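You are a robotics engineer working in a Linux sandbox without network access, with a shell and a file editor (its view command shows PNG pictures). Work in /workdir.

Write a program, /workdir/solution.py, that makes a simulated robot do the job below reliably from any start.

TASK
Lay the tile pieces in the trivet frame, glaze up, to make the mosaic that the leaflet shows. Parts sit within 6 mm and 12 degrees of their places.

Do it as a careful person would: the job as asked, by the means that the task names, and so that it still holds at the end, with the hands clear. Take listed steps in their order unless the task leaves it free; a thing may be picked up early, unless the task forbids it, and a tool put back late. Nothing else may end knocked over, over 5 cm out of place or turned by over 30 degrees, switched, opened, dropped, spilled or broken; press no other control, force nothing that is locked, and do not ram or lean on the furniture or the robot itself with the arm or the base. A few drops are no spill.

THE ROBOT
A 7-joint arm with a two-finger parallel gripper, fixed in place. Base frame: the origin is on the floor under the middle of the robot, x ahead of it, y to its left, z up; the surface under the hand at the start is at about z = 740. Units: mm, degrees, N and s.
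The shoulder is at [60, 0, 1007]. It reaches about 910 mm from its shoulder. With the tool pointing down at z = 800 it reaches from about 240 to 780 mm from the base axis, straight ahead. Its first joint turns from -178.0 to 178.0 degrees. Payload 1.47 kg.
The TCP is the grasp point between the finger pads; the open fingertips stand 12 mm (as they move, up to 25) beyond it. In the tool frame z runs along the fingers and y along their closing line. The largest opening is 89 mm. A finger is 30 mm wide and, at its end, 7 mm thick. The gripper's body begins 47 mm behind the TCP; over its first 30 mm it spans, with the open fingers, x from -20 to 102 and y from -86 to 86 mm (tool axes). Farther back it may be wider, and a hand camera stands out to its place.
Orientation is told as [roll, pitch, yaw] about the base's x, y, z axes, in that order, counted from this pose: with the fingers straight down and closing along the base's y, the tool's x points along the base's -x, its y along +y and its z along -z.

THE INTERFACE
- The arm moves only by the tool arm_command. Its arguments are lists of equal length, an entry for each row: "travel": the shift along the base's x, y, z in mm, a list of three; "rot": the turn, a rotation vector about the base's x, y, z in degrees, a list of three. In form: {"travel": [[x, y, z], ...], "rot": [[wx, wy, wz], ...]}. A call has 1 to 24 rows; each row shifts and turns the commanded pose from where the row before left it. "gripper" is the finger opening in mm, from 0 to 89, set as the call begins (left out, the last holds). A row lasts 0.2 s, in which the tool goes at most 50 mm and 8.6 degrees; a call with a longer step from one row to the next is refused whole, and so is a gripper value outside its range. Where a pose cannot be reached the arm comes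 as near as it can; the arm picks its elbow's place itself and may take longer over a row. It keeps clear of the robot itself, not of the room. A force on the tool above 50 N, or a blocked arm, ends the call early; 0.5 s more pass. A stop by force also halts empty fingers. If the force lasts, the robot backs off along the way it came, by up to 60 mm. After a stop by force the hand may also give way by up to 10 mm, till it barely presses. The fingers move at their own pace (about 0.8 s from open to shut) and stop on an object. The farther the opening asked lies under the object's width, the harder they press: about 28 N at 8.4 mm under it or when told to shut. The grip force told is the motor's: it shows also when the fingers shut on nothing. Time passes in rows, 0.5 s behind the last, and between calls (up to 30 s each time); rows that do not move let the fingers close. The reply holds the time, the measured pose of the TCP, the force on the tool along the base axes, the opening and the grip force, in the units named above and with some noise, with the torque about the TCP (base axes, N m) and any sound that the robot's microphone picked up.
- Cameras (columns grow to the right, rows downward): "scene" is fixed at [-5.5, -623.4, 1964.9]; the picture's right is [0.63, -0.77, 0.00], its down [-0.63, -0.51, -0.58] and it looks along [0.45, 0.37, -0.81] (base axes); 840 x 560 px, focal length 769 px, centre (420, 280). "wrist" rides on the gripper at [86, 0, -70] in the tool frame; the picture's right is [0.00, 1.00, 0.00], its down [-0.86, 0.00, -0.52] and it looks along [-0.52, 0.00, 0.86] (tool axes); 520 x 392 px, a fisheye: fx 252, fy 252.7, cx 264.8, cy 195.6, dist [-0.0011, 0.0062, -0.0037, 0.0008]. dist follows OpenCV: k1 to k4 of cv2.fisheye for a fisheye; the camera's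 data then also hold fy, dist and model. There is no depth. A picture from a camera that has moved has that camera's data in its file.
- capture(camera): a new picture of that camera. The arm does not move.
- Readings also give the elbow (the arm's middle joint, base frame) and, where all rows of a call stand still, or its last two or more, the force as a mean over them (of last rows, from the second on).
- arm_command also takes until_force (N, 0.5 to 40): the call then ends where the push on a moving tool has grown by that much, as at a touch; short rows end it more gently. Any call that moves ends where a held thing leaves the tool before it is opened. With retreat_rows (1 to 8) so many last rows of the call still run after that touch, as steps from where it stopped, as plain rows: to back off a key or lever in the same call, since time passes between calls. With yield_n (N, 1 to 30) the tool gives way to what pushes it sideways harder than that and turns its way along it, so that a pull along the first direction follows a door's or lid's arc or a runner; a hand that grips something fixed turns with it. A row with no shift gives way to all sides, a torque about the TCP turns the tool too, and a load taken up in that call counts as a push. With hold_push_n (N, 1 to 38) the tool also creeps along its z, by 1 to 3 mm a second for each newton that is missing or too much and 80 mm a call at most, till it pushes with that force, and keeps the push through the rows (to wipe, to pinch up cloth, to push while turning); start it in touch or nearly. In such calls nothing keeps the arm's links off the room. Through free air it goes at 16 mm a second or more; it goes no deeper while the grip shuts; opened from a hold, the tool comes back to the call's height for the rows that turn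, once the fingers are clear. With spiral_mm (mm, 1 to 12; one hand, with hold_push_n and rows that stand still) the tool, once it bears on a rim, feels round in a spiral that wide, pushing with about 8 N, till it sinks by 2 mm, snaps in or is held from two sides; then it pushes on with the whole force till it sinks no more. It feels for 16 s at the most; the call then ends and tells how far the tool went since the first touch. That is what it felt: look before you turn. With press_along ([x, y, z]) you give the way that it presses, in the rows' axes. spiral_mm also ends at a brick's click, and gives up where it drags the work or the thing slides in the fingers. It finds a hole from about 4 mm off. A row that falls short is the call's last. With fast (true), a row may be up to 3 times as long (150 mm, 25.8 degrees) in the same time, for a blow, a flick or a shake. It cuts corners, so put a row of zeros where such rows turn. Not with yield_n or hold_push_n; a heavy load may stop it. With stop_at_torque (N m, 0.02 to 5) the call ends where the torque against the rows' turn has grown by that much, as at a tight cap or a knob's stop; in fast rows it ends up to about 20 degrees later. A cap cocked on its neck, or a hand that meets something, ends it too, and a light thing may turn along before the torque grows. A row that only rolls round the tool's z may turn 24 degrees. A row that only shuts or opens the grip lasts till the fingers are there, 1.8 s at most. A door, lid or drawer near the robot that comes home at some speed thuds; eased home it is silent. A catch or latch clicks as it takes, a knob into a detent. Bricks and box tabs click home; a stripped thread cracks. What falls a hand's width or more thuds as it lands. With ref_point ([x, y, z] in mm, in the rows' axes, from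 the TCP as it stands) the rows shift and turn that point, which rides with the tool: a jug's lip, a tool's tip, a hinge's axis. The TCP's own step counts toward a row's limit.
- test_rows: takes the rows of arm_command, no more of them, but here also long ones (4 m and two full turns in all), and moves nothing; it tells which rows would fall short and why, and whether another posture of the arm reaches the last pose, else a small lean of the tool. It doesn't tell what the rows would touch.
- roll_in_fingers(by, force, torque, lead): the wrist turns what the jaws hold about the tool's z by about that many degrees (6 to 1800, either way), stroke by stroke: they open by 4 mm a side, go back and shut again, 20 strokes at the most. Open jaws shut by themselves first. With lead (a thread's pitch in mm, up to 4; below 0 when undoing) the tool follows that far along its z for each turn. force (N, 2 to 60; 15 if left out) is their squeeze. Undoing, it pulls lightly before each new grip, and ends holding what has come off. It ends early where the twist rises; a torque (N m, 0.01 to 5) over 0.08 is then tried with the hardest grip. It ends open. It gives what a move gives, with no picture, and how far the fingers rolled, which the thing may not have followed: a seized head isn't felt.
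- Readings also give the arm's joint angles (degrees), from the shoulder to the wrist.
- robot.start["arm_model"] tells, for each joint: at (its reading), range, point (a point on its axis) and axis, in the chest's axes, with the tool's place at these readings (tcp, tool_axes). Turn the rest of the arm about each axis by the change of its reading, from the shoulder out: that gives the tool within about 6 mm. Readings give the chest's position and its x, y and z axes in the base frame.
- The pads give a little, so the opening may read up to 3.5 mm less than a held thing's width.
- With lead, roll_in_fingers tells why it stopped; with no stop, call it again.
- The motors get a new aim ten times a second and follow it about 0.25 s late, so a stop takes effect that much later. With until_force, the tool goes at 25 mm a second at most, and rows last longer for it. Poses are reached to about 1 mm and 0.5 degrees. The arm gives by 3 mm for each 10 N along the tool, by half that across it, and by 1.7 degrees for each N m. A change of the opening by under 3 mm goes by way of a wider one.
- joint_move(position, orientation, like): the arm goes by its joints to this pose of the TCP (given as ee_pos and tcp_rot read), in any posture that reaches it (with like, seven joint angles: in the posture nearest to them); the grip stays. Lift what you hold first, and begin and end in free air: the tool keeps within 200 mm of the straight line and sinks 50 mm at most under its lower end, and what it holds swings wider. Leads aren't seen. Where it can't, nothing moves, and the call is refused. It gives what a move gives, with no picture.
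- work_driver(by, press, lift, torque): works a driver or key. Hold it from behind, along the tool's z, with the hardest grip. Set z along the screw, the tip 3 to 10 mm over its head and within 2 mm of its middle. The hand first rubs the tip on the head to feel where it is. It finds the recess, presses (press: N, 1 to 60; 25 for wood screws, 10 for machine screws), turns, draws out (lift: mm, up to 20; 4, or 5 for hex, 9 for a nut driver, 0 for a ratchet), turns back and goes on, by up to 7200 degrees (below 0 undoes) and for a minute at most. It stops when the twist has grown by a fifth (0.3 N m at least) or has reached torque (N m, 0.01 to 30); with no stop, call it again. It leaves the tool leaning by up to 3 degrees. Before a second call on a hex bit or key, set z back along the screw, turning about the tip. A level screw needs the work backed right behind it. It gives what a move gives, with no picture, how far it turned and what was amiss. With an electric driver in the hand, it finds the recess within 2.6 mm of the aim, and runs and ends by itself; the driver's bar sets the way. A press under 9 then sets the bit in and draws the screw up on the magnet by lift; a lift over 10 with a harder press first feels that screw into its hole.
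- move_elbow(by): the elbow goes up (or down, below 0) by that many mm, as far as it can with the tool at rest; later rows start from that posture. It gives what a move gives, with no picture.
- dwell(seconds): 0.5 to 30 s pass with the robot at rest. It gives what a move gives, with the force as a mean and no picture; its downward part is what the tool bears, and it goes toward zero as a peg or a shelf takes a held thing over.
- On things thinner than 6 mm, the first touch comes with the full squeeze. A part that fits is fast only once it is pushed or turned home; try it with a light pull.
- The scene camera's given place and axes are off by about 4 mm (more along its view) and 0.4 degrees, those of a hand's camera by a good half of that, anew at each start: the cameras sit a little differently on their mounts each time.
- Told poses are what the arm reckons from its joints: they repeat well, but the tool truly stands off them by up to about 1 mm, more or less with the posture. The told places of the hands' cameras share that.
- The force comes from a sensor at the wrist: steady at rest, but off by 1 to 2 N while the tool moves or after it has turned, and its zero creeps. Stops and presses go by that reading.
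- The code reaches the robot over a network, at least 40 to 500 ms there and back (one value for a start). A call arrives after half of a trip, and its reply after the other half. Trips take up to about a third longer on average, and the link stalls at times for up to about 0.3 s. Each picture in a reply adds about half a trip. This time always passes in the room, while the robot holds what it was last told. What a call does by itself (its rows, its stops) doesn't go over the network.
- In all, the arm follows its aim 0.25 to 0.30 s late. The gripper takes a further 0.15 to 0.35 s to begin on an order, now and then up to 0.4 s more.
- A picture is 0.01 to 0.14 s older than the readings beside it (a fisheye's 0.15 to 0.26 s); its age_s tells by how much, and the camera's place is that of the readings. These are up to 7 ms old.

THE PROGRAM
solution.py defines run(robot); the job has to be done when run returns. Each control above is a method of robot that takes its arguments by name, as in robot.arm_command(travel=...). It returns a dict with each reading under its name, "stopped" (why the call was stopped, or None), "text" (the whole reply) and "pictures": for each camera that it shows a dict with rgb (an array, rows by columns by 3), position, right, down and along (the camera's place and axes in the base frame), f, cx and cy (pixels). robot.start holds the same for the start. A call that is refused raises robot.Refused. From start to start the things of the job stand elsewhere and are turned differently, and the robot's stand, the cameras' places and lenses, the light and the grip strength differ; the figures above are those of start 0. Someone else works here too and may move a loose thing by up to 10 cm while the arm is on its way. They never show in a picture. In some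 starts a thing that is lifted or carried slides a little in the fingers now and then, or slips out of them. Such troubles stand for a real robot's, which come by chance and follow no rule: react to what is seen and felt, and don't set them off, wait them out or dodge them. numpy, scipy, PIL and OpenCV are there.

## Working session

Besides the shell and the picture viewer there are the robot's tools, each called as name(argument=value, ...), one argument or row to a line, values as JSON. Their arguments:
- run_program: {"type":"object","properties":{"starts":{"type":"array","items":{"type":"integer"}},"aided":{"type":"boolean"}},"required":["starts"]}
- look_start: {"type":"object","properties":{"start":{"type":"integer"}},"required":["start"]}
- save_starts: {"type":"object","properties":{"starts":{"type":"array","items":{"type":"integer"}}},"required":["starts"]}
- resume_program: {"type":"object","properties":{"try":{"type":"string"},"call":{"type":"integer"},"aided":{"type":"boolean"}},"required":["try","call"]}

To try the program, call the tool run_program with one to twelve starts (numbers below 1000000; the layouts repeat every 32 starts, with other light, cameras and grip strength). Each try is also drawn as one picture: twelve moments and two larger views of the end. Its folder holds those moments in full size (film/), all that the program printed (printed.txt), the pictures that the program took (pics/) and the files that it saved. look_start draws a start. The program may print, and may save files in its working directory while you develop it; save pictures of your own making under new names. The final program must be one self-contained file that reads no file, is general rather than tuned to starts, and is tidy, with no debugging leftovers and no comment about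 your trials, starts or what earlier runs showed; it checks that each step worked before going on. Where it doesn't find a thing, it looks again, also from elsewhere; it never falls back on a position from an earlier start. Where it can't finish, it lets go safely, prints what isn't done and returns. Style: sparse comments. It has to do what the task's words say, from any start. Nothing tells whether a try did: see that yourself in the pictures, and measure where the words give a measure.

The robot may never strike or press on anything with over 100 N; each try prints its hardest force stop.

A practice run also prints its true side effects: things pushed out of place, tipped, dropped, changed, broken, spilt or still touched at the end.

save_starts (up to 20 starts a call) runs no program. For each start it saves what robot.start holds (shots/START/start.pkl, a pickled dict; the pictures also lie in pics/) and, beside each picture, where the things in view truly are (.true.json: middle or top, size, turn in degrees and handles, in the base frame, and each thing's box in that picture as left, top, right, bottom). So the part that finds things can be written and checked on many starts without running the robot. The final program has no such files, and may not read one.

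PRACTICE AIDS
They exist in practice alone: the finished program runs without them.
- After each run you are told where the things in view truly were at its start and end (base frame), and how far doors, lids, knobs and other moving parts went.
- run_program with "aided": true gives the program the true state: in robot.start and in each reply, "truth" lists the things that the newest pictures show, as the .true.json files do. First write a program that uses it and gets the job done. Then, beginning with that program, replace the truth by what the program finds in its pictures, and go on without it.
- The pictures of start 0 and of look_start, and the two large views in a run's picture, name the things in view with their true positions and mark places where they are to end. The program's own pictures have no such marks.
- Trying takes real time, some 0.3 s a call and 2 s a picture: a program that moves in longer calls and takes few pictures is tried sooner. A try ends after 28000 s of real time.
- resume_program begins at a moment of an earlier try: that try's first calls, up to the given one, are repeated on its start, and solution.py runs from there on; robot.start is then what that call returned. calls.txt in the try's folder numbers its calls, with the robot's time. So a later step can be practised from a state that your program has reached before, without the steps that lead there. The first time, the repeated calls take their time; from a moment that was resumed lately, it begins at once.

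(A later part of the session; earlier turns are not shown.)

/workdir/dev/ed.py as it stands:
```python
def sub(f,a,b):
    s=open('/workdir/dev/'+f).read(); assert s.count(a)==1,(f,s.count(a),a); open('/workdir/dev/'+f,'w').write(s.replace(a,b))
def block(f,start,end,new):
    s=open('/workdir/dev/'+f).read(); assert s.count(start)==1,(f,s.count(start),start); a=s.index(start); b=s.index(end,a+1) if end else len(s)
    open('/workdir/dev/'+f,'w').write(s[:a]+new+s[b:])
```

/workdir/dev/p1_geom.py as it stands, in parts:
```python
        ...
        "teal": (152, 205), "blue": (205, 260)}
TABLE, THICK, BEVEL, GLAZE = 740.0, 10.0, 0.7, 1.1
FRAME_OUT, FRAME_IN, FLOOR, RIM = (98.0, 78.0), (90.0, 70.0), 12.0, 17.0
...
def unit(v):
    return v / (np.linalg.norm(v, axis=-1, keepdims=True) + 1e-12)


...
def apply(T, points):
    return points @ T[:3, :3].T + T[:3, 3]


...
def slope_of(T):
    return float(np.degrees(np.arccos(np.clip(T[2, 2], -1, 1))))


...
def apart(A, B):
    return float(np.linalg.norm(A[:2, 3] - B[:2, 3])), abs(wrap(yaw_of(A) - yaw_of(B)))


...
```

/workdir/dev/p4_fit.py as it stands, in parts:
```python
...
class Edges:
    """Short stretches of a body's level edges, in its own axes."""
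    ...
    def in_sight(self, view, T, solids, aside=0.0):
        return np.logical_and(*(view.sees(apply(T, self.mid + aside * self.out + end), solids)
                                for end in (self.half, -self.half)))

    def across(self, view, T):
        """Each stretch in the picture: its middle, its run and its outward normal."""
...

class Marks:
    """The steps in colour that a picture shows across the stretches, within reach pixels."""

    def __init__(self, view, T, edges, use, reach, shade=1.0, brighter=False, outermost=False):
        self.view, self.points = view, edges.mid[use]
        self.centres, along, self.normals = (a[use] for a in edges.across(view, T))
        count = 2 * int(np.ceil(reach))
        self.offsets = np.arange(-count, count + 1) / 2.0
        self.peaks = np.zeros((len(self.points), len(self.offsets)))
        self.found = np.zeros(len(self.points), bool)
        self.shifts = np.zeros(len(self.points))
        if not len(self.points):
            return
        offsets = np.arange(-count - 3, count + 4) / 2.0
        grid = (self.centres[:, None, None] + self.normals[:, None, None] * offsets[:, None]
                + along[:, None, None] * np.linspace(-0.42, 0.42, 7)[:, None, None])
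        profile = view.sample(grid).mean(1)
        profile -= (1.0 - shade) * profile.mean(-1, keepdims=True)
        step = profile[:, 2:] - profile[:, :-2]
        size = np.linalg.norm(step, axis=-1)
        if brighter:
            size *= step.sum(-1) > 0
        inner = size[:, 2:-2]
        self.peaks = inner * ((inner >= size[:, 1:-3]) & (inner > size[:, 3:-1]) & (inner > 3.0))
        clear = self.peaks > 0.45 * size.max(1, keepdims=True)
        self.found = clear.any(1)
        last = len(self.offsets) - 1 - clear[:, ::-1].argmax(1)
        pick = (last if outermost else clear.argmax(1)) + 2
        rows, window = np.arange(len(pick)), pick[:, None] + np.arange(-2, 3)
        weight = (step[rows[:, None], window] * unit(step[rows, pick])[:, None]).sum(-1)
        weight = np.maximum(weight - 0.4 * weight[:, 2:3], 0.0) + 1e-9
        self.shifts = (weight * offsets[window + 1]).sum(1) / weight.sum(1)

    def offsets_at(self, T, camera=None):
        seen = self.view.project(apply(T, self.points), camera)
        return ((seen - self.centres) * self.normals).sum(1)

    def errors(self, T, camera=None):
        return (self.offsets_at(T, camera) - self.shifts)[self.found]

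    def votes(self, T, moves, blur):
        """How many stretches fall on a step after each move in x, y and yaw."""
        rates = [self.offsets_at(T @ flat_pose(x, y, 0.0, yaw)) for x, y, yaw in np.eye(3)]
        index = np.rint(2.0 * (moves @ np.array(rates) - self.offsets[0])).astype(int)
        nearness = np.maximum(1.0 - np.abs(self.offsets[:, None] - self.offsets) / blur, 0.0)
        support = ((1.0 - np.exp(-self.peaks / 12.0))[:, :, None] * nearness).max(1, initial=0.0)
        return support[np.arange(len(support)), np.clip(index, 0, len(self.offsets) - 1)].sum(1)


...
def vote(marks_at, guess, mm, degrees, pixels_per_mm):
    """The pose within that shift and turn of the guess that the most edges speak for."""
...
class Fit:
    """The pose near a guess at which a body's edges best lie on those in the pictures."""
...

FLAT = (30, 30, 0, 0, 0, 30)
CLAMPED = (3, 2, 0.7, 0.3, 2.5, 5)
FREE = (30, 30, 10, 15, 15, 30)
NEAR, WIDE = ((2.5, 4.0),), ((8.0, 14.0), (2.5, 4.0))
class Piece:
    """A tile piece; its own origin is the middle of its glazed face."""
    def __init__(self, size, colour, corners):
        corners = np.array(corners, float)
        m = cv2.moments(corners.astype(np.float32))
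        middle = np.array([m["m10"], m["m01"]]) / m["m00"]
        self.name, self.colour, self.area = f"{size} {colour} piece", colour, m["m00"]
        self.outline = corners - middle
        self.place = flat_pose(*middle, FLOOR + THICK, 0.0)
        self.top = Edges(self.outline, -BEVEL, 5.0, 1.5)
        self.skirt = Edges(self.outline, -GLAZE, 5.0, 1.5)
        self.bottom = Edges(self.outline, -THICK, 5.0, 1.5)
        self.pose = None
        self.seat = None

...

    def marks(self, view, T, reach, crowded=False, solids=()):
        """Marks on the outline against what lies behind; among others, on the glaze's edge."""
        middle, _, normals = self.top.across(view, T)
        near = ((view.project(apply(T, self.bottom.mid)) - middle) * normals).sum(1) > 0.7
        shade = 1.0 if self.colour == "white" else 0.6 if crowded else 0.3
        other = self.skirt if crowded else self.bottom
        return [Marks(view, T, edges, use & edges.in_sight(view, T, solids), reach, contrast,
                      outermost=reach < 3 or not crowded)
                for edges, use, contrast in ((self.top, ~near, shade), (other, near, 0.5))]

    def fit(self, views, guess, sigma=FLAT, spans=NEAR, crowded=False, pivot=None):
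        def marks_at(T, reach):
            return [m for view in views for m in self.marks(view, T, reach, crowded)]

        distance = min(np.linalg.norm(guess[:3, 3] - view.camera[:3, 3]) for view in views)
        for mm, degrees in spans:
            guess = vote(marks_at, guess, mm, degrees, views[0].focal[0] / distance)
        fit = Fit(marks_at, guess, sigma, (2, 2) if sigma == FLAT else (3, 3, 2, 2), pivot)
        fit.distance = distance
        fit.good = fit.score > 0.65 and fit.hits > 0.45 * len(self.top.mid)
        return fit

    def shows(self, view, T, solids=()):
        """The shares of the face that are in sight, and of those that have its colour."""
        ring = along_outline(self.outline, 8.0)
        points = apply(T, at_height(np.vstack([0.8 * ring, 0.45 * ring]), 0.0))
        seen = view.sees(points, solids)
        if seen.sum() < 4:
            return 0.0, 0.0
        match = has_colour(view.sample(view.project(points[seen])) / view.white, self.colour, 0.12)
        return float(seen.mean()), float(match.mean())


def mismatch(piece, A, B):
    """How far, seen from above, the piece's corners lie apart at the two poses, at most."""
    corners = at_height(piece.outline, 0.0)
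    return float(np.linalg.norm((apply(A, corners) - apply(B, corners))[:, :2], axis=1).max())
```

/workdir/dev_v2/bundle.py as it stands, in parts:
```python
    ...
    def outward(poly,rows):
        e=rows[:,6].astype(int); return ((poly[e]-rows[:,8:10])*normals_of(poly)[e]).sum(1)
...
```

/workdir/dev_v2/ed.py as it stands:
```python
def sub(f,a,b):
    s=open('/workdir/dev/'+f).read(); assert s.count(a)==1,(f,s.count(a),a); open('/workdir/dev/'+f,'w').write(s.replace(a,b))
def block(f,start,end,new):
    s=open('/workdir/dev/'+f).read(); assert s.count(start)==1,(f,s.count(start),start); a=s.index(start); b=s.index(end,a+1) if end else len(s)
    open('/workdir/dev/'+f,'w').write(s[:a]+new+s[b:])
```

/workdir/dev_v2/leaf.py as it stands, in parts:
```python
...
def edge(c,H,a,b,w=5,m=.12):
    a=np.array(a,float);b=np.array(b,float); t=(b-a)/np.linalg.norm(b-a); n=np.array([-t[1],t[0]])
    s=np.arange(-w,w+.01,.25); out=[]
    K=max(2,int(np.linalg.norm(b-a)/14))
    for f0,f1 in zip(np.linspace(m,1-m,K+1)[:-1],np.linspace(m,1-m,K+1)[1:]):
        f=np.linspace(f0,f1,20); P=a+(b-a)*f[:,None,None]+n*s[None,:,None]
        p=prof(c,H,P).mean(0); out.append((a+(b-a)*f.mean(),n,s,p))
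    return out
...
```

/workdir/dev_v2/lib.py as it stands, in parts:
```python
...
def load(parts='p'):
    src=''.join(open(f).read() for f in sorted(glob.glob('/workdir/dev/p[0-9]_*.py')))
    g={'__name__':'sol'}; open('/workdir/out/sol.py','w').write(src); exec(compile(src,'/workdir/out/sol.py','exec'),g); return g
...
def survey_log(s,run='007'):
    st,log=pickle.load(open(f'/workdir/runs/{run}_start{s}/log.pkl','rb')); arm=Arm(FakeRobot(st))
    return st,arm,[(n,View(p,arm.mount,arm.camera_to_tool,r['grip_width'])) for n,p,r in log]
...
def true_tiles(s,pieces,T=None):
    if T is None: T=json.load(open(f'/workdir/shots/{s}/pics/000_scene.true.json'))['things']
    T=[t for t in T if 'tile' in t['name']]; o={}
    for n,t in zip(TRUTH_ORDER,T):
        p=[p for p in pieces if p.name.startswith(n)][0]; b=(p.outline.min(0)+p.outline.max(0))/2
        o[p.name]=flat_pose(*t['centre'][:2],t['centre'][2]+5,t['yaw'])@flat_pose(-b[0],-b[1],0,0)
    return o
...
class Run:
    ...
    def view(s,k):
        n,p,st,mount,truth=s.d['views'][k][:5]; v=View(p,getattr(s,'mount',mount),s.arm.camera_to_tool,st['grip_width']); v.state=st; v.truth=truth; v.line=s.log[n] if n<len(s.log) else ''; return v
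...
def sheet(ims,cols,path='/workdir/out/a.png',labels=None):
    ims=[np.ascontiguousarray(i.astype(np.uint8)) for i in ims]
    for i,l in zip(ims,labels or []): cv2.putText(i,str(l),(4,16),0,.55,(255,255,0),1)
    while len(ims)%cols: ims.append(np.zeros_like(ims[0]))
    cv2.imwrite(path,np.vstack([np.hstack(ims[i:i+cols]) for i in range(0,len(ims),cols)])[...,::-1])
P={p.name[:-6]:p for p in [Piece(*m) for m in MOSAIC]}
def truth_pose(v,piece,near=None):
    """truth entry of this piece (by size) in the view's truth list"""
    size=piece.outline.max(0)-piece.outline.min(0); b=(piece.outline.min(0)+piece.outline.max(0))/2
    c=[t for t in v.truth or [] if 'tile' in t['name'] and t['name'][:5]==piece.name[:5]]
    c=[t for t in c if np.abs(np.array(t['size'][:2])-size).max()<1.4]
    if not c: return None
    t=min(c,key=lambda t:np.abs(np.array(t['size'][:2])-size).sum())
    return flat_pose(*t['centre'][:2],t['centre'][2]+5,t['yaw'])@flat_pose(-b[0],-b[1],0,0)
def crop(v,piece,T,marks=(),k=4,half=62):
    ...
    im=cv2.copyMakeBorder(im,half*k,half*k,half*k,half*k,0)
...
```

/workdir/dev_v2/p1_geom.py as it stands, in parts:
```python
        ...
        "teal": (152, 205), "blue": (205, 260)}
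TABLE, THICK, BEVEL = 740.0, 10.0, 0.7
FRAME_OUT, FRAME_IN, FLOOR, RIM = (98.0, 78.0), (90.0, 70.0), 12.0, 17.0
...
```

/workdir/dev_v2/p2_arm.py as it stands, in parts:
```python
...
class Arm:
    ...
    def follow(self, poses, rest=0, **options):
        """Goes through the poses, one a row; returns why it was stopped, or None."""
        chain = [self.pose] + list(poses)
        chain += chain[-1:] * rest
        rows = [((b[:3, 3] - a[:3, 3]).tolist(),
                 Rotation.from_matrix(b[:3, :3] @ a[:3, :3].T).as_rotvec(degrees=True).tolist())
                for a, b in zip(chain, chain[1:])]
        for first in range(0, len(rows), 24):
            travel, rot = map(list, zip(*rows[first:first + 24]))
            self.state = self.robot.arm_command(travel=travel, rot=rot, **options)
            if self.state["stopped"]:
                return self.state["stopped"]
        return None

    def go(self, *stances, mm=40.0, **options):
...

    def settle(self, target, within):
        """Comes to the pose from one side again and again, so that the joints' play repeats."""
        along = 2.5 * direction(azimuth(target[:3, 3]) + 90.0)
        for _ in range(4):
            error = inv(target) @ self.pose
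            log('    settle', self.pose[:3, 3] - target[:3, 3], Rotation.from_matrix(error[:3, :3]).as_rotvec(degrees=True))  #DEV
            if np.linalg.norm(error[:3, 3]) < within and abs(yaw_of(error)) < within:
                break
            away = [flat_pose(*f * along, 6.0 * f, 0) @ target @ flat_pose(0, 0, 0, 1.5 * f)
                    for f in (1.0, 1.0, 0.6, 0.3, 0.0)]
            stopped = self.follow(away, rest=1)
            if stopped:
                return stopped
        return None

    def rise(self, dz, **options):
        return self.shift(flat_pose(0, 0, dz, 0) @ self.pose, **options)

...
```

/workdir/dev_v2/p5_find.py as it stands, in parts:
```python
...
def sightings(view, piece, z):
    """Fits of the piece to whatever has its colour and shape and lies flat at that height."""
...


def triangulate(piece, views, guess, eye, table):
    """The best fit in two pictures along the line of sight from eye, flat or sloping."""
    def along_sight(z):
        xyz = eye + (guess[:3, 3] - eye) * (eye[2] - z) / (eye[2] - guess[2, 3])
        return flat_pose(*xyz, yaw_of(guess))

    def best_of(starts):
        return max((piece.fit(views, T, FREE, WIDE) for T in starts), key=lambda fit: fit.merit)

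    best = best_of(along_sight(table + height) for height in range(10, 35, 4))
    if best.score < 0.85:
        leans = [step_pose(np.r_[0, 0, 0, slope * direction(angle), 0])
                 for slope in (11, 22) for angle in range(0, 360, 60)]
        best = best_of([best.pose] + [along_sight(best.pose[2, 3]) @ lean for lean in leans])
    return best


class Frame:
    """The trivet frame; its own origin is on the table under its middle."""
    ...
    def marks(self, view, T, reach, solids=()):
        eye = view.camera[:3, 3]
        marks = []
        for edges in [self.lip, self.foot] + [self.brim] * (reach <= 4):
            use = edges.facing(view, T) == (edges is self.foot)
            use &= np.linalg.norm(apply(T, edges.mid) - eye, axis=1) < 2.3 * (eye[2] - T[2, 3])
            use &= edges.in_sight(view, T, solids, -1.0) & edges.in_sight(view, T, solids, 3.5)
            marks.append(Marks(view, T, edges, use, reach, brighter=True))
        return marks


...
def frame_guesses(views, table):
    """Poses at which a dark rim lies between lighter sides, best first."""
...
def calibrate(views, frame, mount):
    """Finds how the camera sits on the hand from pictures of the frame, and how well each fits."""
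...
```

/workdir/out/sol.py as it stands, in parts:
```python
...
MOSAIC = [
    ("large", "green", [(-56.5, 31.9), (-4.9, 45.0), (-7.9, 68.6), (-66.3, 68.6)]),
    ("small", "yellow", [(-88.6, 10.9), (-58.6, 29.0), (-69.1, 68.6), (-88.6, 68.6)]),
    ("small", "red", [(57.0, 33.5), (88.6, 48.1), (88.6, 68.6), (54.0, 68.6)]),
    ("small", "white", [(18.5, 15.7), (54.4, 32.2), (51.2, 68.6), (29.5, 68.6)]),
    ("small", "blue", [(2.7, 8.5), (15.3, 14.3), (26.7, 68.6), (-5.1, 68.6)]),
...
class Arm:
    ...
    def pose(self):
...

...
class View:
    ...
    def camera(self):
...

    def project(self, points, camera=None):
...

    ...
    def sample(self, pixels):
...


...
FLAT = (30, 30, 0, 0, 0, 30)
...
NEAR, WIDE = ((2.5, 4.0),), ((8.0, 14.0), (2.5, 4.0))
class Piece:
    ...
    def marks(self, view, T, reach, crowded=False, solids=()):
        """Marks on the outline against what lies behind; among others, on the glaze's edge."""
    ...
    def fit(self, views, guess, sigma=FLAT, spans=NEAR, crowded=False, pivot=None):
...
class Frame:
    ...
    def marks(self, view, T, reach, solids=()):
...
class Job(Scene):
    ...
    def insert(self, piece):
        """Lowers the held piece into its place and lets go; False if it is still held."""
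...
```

```bash
cd /workdir && cat > /tmp/c.py <<'E'
import sys; sys.path.insert(0,'/workdir/dev')
from lib import *
r=Run('009'); F=r.d['frame']; z=r.d['table']+22
ims=[];lab=[]
for a,n in ((141,'small blue'),(149,'small blue'),(165,'large yellow'),(157,'small orange'),(169,'small green'),(173,'large blue')):
    V=[r.view(a),r.view(a+1)]; p=P[n]; T=truth_pose(V[0],p); T[2,3]=z
    f=p.fit(V,T,FLAT,NEAR,True)
    for i,v in enumerate(V):
        ims.append(crop(v,p,f.pose,f.marks[2*i:2*i+2],k=4,half=52)); lab.append('%d %s %.2f'%(a+i,n,f.score))
sheet(ims,4,labels=lab)
E
python /tmp/c.py
```

```text
(no output)
```

View /workdir/out/a.png

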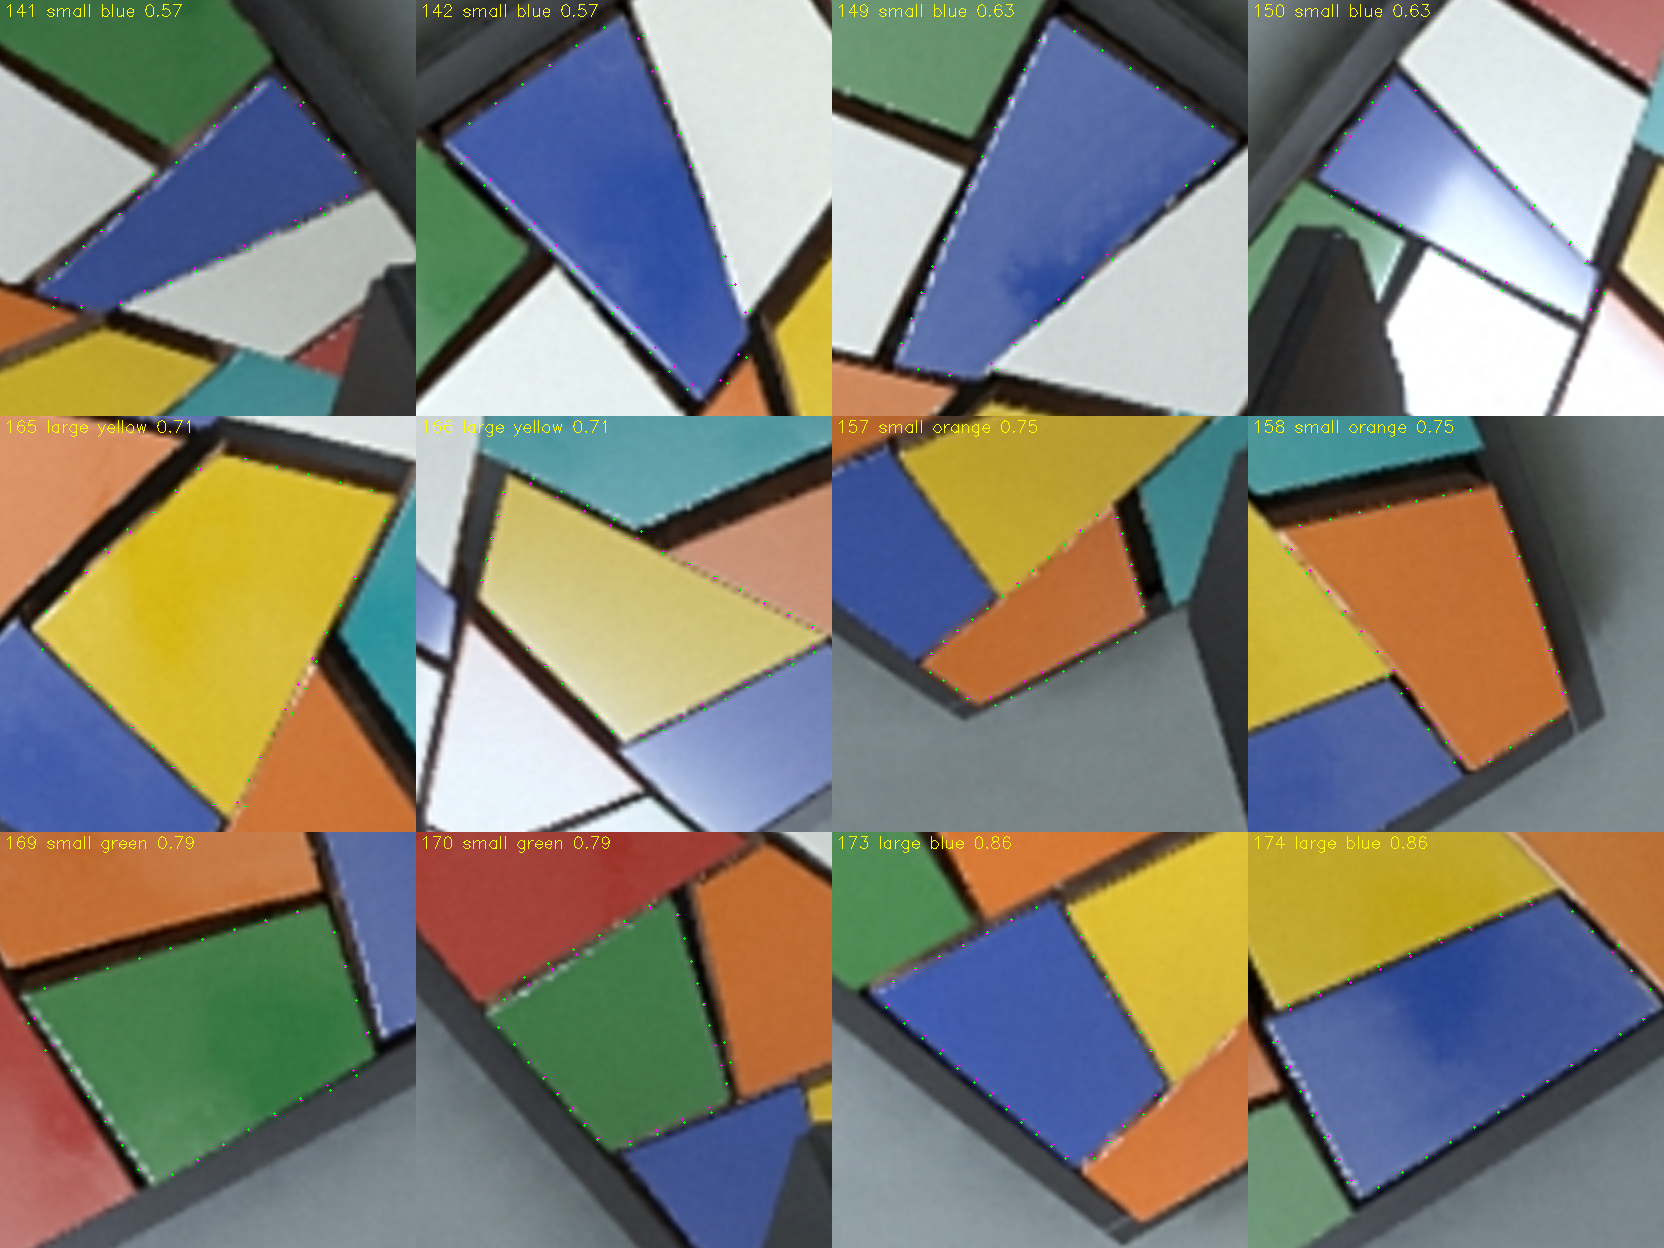

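```bash
cd /workdir && python - <<'E'
import sys; sys.path.insert(0,'dev')
from ed import *
block('p4_fit.py','class Marks:','    def offsets_at','''class Marks:
    """The steps in colour that a picture shows across the stretches, within reach pixels.

    The rule tells which step counts: the innermost that gets "brighter" or "darker" outward,
    or the "outermost".
    """

    def __init__(self, view, T, edges, use, reach, rule, shade=1.0):
        self.view, self.points = view, edges.mid[use]
        self.centres, along, self.normals = (a[use] for a in edges.across(view, T))
        count = 2 * int(np.ceil(reach))
        self.offsets = np.arange(-count, count + 1) / 2.0
        self.peaks = np.zeros((len(self.points), len(self.offsets)))
        self.found = np.zeros(len(self.points), bool)
        self.shifts = np.zeros(len(self.points))
        if not len(self.points):
            return
        offsets = np.arange(-count - 3, count + 4) / 2.0
        grid = (self.centres[:, None, None] + self.normals[:, None, None] * offsets[:, None]
                + along[:, None, None] * np.linspace(-0.42, 0.42, 7)[:, None, None])
        profile = view.sample(grid).mean(1)
        profile -= (1.0 - shade) * profile.mean(-1, keepdims=True)
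        step = profile[:, 2:] - profile[:, :-2]
        size, brighter = np.linalg.norm(step, axis=-1), step.sum(-1) > 0
        if rule == "brighter":
            size *= brighter
        inner = size[:, 2:-2]
        self.peaks = inner * ((inner >= size[:, 1:-3]) & (inner > size[:, 3:-1]) & (inner > 3.0))
        clear = self.peaks > 0.45 * size.max(1, keepdims=True)
        if rule == "darker":
            darker = (clear | (self.peaks > THR)) & ~brighter[:, 2:-2]
            clear = np.where(darker.any(1, keepdims=True), darker, clear)
        self.found = clear.any(1)
        last = len(self.offsets) - 1 - clear[:, ::-1].argmax(1)
        pick = (last if rule == "outermost" else clear.argmax(1)) + 2
        rows, window = np.arange(len(pick)), pick[:, None] + np.arange(-2, 3)
        weight = (step[rows[:, None], window] * unit(step[rows, pick])[:, None]).sum(-1)
        weight = np.maximum(weight - 0.4 * weight[:, 2:3], 0.0) + 1e-9
        self.shifts = (weight * offsets[window + 1]).sum(1) / weight.sum(1)

''')
block('p4_fit.py','''        shade = 1.0 if self.colour == "white" else 0.6''','    def fit(self','''        if crowded:
            kinds = (self.top, ~near, "darker", SH), (self.skirt, near, "darker", SH)
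        else:
            shade = 1.0 if self.colour == "white" else 0.3
            kinds = (self.top, ~near, "outermost", shade), (self.bottom, near, "outermost", 0.5)
        return [Marks(view, T, edges, use & edges.in_sight(view, T, solids), reach, rule, shade)
                for edges, use, rule, shade in kinds]

''')
sub('p5_find.py','marks.append(Marks(view, T, edges, use, reach, brighter=True))','marks.append(Marks(view, T, edges, use, reach, "brighter"))')
E
cat > /tmp/b.py <<'E'
import sys; sys.path.insert(0,'/workdir/dev')
from lib import *
G=Marks.__init__.__globals__
r=Run('009'); F=r.d['frame']; z=r.d['table']+22
pairs=[(139,140)]+[(k,k+1) for k in range(141,183,4)]
VV={a:[r.view(a),r.view(b)] for a,b in pairs}
def test(show=False):
    rows=[]
    for a,V in VV.items():
        for n,p in P.items():
            T=truth_pose(V[0],p)
            if T is None: continue
            T[2,3]=z
            if min(p.shows(v,T)[0] for v in V)<0.99: continue
            f=p.fit(V,T,FLAT,NEAR,True); g=p.fit(V,f.pose,FREE,(),True)
            rows.append((f.score,f.merit,g.score,g.merit-f.merit,g.pose[2,3]-z,slope_of(g.pose),*apart(f.pose,T)))
            if show and (f.score<.75 or g.merit-f.merit>.15 or slope_of(g.pose)>3 or abs(rows[-1][4])>1.6): print(a,n,np.round(rows[-1],2))
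    R=np.array(rows); print(len(R),'mean',np.round(R.mean(0),2),' min',np.round(R.min(0),2)[[0,4]],' max',np.round(R.max(0),2)[3:6],'sd z',R[:,4].std().round(2))
if __name__=='__main__':
  for thr,sh,gl in ((15,1,1.1),(8,1,1.1),(30,1,1.1),(15,.6,1.1),(15,1,.7),(15,1,1.5)):
    G['THR']=thr; G['SH']=sh
    for p in P.values(): p.skirt=Edges(p.outline,-gl,5.,1.5)
    print(thr,sh,gl,end=' '); test()
E
python /tmp/b.py
```

```text
15 1 1.1 108 mean [0.97 0.86 0.98 0.04 0.41 1.   0.88 0.26]  min [ 0.72 -0.5 ]  max [0.3  1.92 4.87] sd z 0.46
8 1 1.1 108 mean [0.97 0.86 0.98 0.04 0.41 0.99 0.88 0.26]  min [ 0.7  -0.45]  max [0.3  1.91 4.87] sd z 0.46
30 1 1.1 108 mean [0.97 0.85 0.98 0.04 0.43 1.02 0.88 0.26]  min [ 0.75 -0.46]  max [0.31 1.98 4.86] sd z 0.47
15 0.6 1.1 108 mean [0.97 0.86 0.98 0.04 0.39 0.97 0.86 0.25]  min [ 0.73 -0.46]  max [0.31 1.94 4.39] sd z 0.44
15 1 0.7 108 mean [0.97 0.86 0.98 0.03 0.29 0.92 0.82 0.27]  min [ 0.7  -0.62]  max [0.29 1.88 4.89] sd z 0.44
15 1 1.5 108 mean [0.96 0.84 0.98 0.05 0.53 1.26 0.93 0.26]  min [ 0.63 -0.37]  max [0.37 2.12 4.79] sd z 0.48
```

```bash
cd /workdir && python - <<'E'
import sys; sys.path.insert(0,'dev')
from ed import *
sub('p4_fit.py','self.peaks > THR','self.peaks > 15.0')
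sub('p4_fit.py','''        self.skirt = Edges(self.outline, -GLAZE, 5.0, 1.5)
''','')
sub('p1_geom.py','TABLE, THICK, BEVEL, GLAZE = 740.0, 10.0, 0.7, 1.1','TABLE, THICK, BEVEL = 740.0, 10.0, 0.7')
block('p4_fit.py','    def marks(self, view, T, reach, crowded','    def fit(self','''    def marks(self, view, T, reach, crowded=False, solids=()):
        """Marks on its outline against what lies behind; among others, on the glaze's edge."""
        top = self.top.in_sight(view, T, solids)
        if crowded:
            return [Marks(view, T, self.top, top, reach, "darker")]
        middle, _, normals = self.top.across(view, T)
        near = ((view.project(apply(T, self.bottom.mid)) - middle) * normals).sum(1) > 0.7
        shade = 1.0 if self.colour == "white" else 0.3
        return [Marks(view, T, self.top, top & ~near, reach, "outermost", shade),
                Marks(view, T, self.bottom, self.bottom.in_sight(view, T, solids) & near, reach,
                      "outermost", 0.5)]

''')
sub('p5_find.py','def triangulate(piece, views, guess, eye, table):','def triangulate(piece, views, guess, eye, table, crowded):')
sub('p5_find.py','''        return max((piece.fit(views, T, FREE, WIDE) for T in starts), key=lambda fit: fit.merit)
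''','''        return best_fit(piece.fit(views, T, FREE, WIDE, crowded) for T in starts)
''')
sub('p4_fit.py','''FLAT = (30''','''def best_fit(fits):
    return max(fits, key=lambda fit: fit.merit)


FLAT = (30''')
block('p2_arm.py','    def settle(','    def rise(','')
sub('p2_arm.py','''            self.state = self.robot.arm_command(travel=travel, rot=rot, **options)
            if self.state["stopped"]:''','''            try:
                self.state = self.robot.arm_command(travel=travel, rot=rot, **options)
            except self.robot.Refused as refusal:
                return str(refusal)
            if self.state["stopped"]:''')
E
cat > /tmp/s.py <<'E'
import sys,time; sys.path.insert(0,'/workdir/dev')
from lib import *
pieces=[Piece(*m) for m in MOSAIC]
for s in (6,8,13,7,11):
    st,arm,V=survey_log(s); tt=true_tiles(s,pieces); views=[v for n,v in V]
    fr=Frame(); fr.pose=frame_guesses(views[:6],740.)[0]; calibrate(views,fr,arm.mount)
    t0=time.time(); o=[]; wrong=[]
    for p in pieces:
        fits=[f for v in views[:6] for f in sightings(v,p,750.)]
        ok=[f for f in fits if mismatch(p,f.pose,tt[p.name])<4]
        wrong+=['%s %.2f %.0f'%(p.name,f.merit,mismatch(p,f.pose,tt[p.name])) for f in fits if f not in ok]
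        o.append('%d:%.2f'%(len(ok),max([f.merit for f in ok]+[0])))
    print(s,*o,'%.1fs'%(time.time()-t0),wrong)
E
python /tmp/s.py; sed -i "s#'/workdir/dev/p\[0-9\]#(__import__('os').environ.get('SRC','/workdir/dev'))+'/p[0-9]#" dev/lib.py; SRC=/workdir/dev_v2 python /tmp/s.py
```

```text
6 5:0.90 3:0.82 7:0.81 4:0.89 2:0.76 2:0.84 3:0.87 2:0.71 1:0.81 4:0.81 2:0.90 1:0.67 1:0.73 2:0.85 1.8s ['small green piece 0.73 171']
8 1:0.81 3:0.82 2:0.75 4:0.88 2:0.89 3:0.77 1:0.91 1:0.88 1:0.78 5:0.90 2:0.91 2:0.90 5:0.90 1:0.89 1.4s ['small red piece 0.53 754', 'small white piece 0.63 605', 'large blue piece 0.57 70']
13 4:0.88 3:0.87 5:0.80 1:0.81 1:0.73 1:0.61 0:0.00 3:0.88 1:0.60 3:0.89 2:0.67 1:0.87 3:0.68 2:0.84 1.5s ['small red piece 0.54 966', 'large red piece 0.57 53']
7 2:0.82 6:0.89 2:0.67 0:0.00 3:0.82 2:0.74 2:0.74 2:0.86 1:0.74 3:0.89 3:0.90 1:0.71 5:0.80 3:0.88 1.6s ['small yellow piece 0.64 9', 'small green piece 0.77 191', 'small green piece 0.76 191', 'small green piece 0.59 189', 'small green piece 0.75 198']
11 2:0.90 1:0.80 4:0.81 0:0.00 3:0.85 1:0.58 3:0.86 2:0.89 3:0.91 4:0.91 2:0.87 2:0.82 4:0.89 3:0.90 1.4s ['small blue piece 0.61 406', 'small teal piece 0.72 69']
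6 5:0.90 4:0.89 7:0.88 5:0.87 4:0.90 3:0.89 3:0.91 4:0.91 1:0.89 4:0.91 4:0.91 1:0.87 3:0.92 3:0.87 1.5s ['small orange piece 0.61 351', 'small green piece 0.76 171']
8 1:0.85 4:0.90 2:0.87 4:0.90 4:0.90 4:0.91 2:0.91 4:0.92 2:0.91 5:0.91 2:0.91 3:0.91 5:0.91 4:0.89 1.5s ['large white piece 0.60 69']
13 4:0.90 4:0.86 5:0.87 5:0.82 1:0.90 1:0.82 2:0.88 3:0.91 1:0.87 4:0.89 2:0.81 1:0.87 4:0.91 2:0.87 1.2s []
7 3:0.90 7:0.89 2:0.88 3:0.85 4:0.91 3:0.84 4:0.90 5:0.91 5:0.92 3:0.88 5:0.91 1:0.88 5:0.91 3:0.89 1.6s ['small green piece 0.64 191', 'small green piece 0.72 190', 'small green piece 0.76 189', 'small green piece 0.75 189', 'small green piece 0.78 189']
11 5:0.90 2:0.86 4:0.86 1:0.86 3:0.90 2:0.90 3:0.89 3:0.91 3:0.91 4:0.89 2:0.90 4:0.91 5:0.92 3:0.89 1.6s ['small teal piece 0.72 69']
```

```bash
cd /workdir && python - <<'E'
import sys; sys.path.insert(0,'dev')
from ed import *
block('p4_fit.py','    def marks(self, view, T, reach, crowded','    def shows(','''    def marks(self, view, T, reach, state, solids=()):
        """Marks on the edges that show best when the piece is "loose", "held" or "laid"."""
        top = self.top.in_sight(view, T, solids)
        if state == "laid":
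            return [Marks(view, T, self.top, top, reach, "darker")]
        middle, _, normals = self.top.across(view, T)
        side = ((view.project(apply(T, self.bottom.mid)) - middle) * normals).sum(1)
        far, near = side < 0.7, side > (2.5 if state == "held" else 4.5)
        shade = 1.0 if self.colour == "white" else 0.3
        return [Marks(view, T, self.top, top & (far | near & (state == "loose")), reach,
                      "outermost", shade),
                Marks(view, T, self.top, top & ~far & ~near, reach, "innermost", shade),
                Marks(view, T, self.bottom, self.bottom.in_sight(view, T, solids) & near, reach,
                      "outermost", 0.5)]

    def fit(self, views, guess, sigma=FLAT, spans=NEAR, state="loose", pivot=None):
        def marks_at(T, reach):
            return [m for view in views for m in self.marks(view, T, reach, state)]

        distance = min(np.linalg.norm(guess[:3, 3] - view.camera[:3, 3]) for view in views)
        for mm, degrees in spans:
            guess = vote(marks_at, guess, mm, degrees, views[0].focal[0] / distance)
        fit = Fit(marks_at, guess, sigma, (2, 2) if sigma == FLAT else (3, 3, 2, 2), pivot)
        fit.distance = distance
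        fit.good = fit.score > 0.65 and fit.hits > 0.45 * len(self.top.mid)
        return fit

''')
sub('p4_fit.py','''    The rule tells which step counts: the innermost that gets "brighter" or "darker" outward,
    or the "outermost".
''','''    The rule tells which step counts: the "outermost", the "innermost", or the innermost that
    gets "brighter" or "darker" outward.
''')
sub('p5_find.py','table, crowded):','table, state):')
sub('p5_find.py','WIDE, crowded)','WIDE, state)')
E
python /tmp/s.py
```

```text
6 5:0.90 4:0.89 7:0.88 5:0.87 4:0.90 3:0.89 3:0.91 4:0.91 1:0.89 4:0.91 4:0.91 1:0.87 3:0.92 3:0.87 1.7s ['small orange piece 0.61 351', 'small green piece 0.76 171']
8 1:0.85 4:0.90 2:0.87 4:0.90 4:0.90 4:0.91 2:0.91 4:0.92 2:0.91 5:0.91 2:0.91 3:0.91 5:0.91 4:0.89 1.7s ['large white piece 0.60 69']
13 4:0.90 4:0.86 5:0.87 5:0.82 1:0.90 1:0.82 2:0.88 3:0.91 1:0.87 4:0.89 2:0.81 1:0.87 4:0.91 2:0.87 1.4s []
7 3:0.90 7:0.89 2:0.88 3:0.85 4:0.91 3:0.84 4:0.90 5:0.91 5:0.92 3:0.88 5:0.91 1:0.88 5:0.91 3:0.89 1.9s ['small green piece 0.64 191', 'small green piece 0.72 190', 'small green piece 0.76 189', 'small green piece 0.75 189', 'small green piece 0.78 189']
11 5:0.90 2:0.86 4:0.86 1:0.86 3:0.90 2:0.90 3:0.89 3:0.91 3:0.91 4:0.89 2:0.90 4:0.91 5:0.92 3:0.89 1.7s ['small teal piece 0.72 69']
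```

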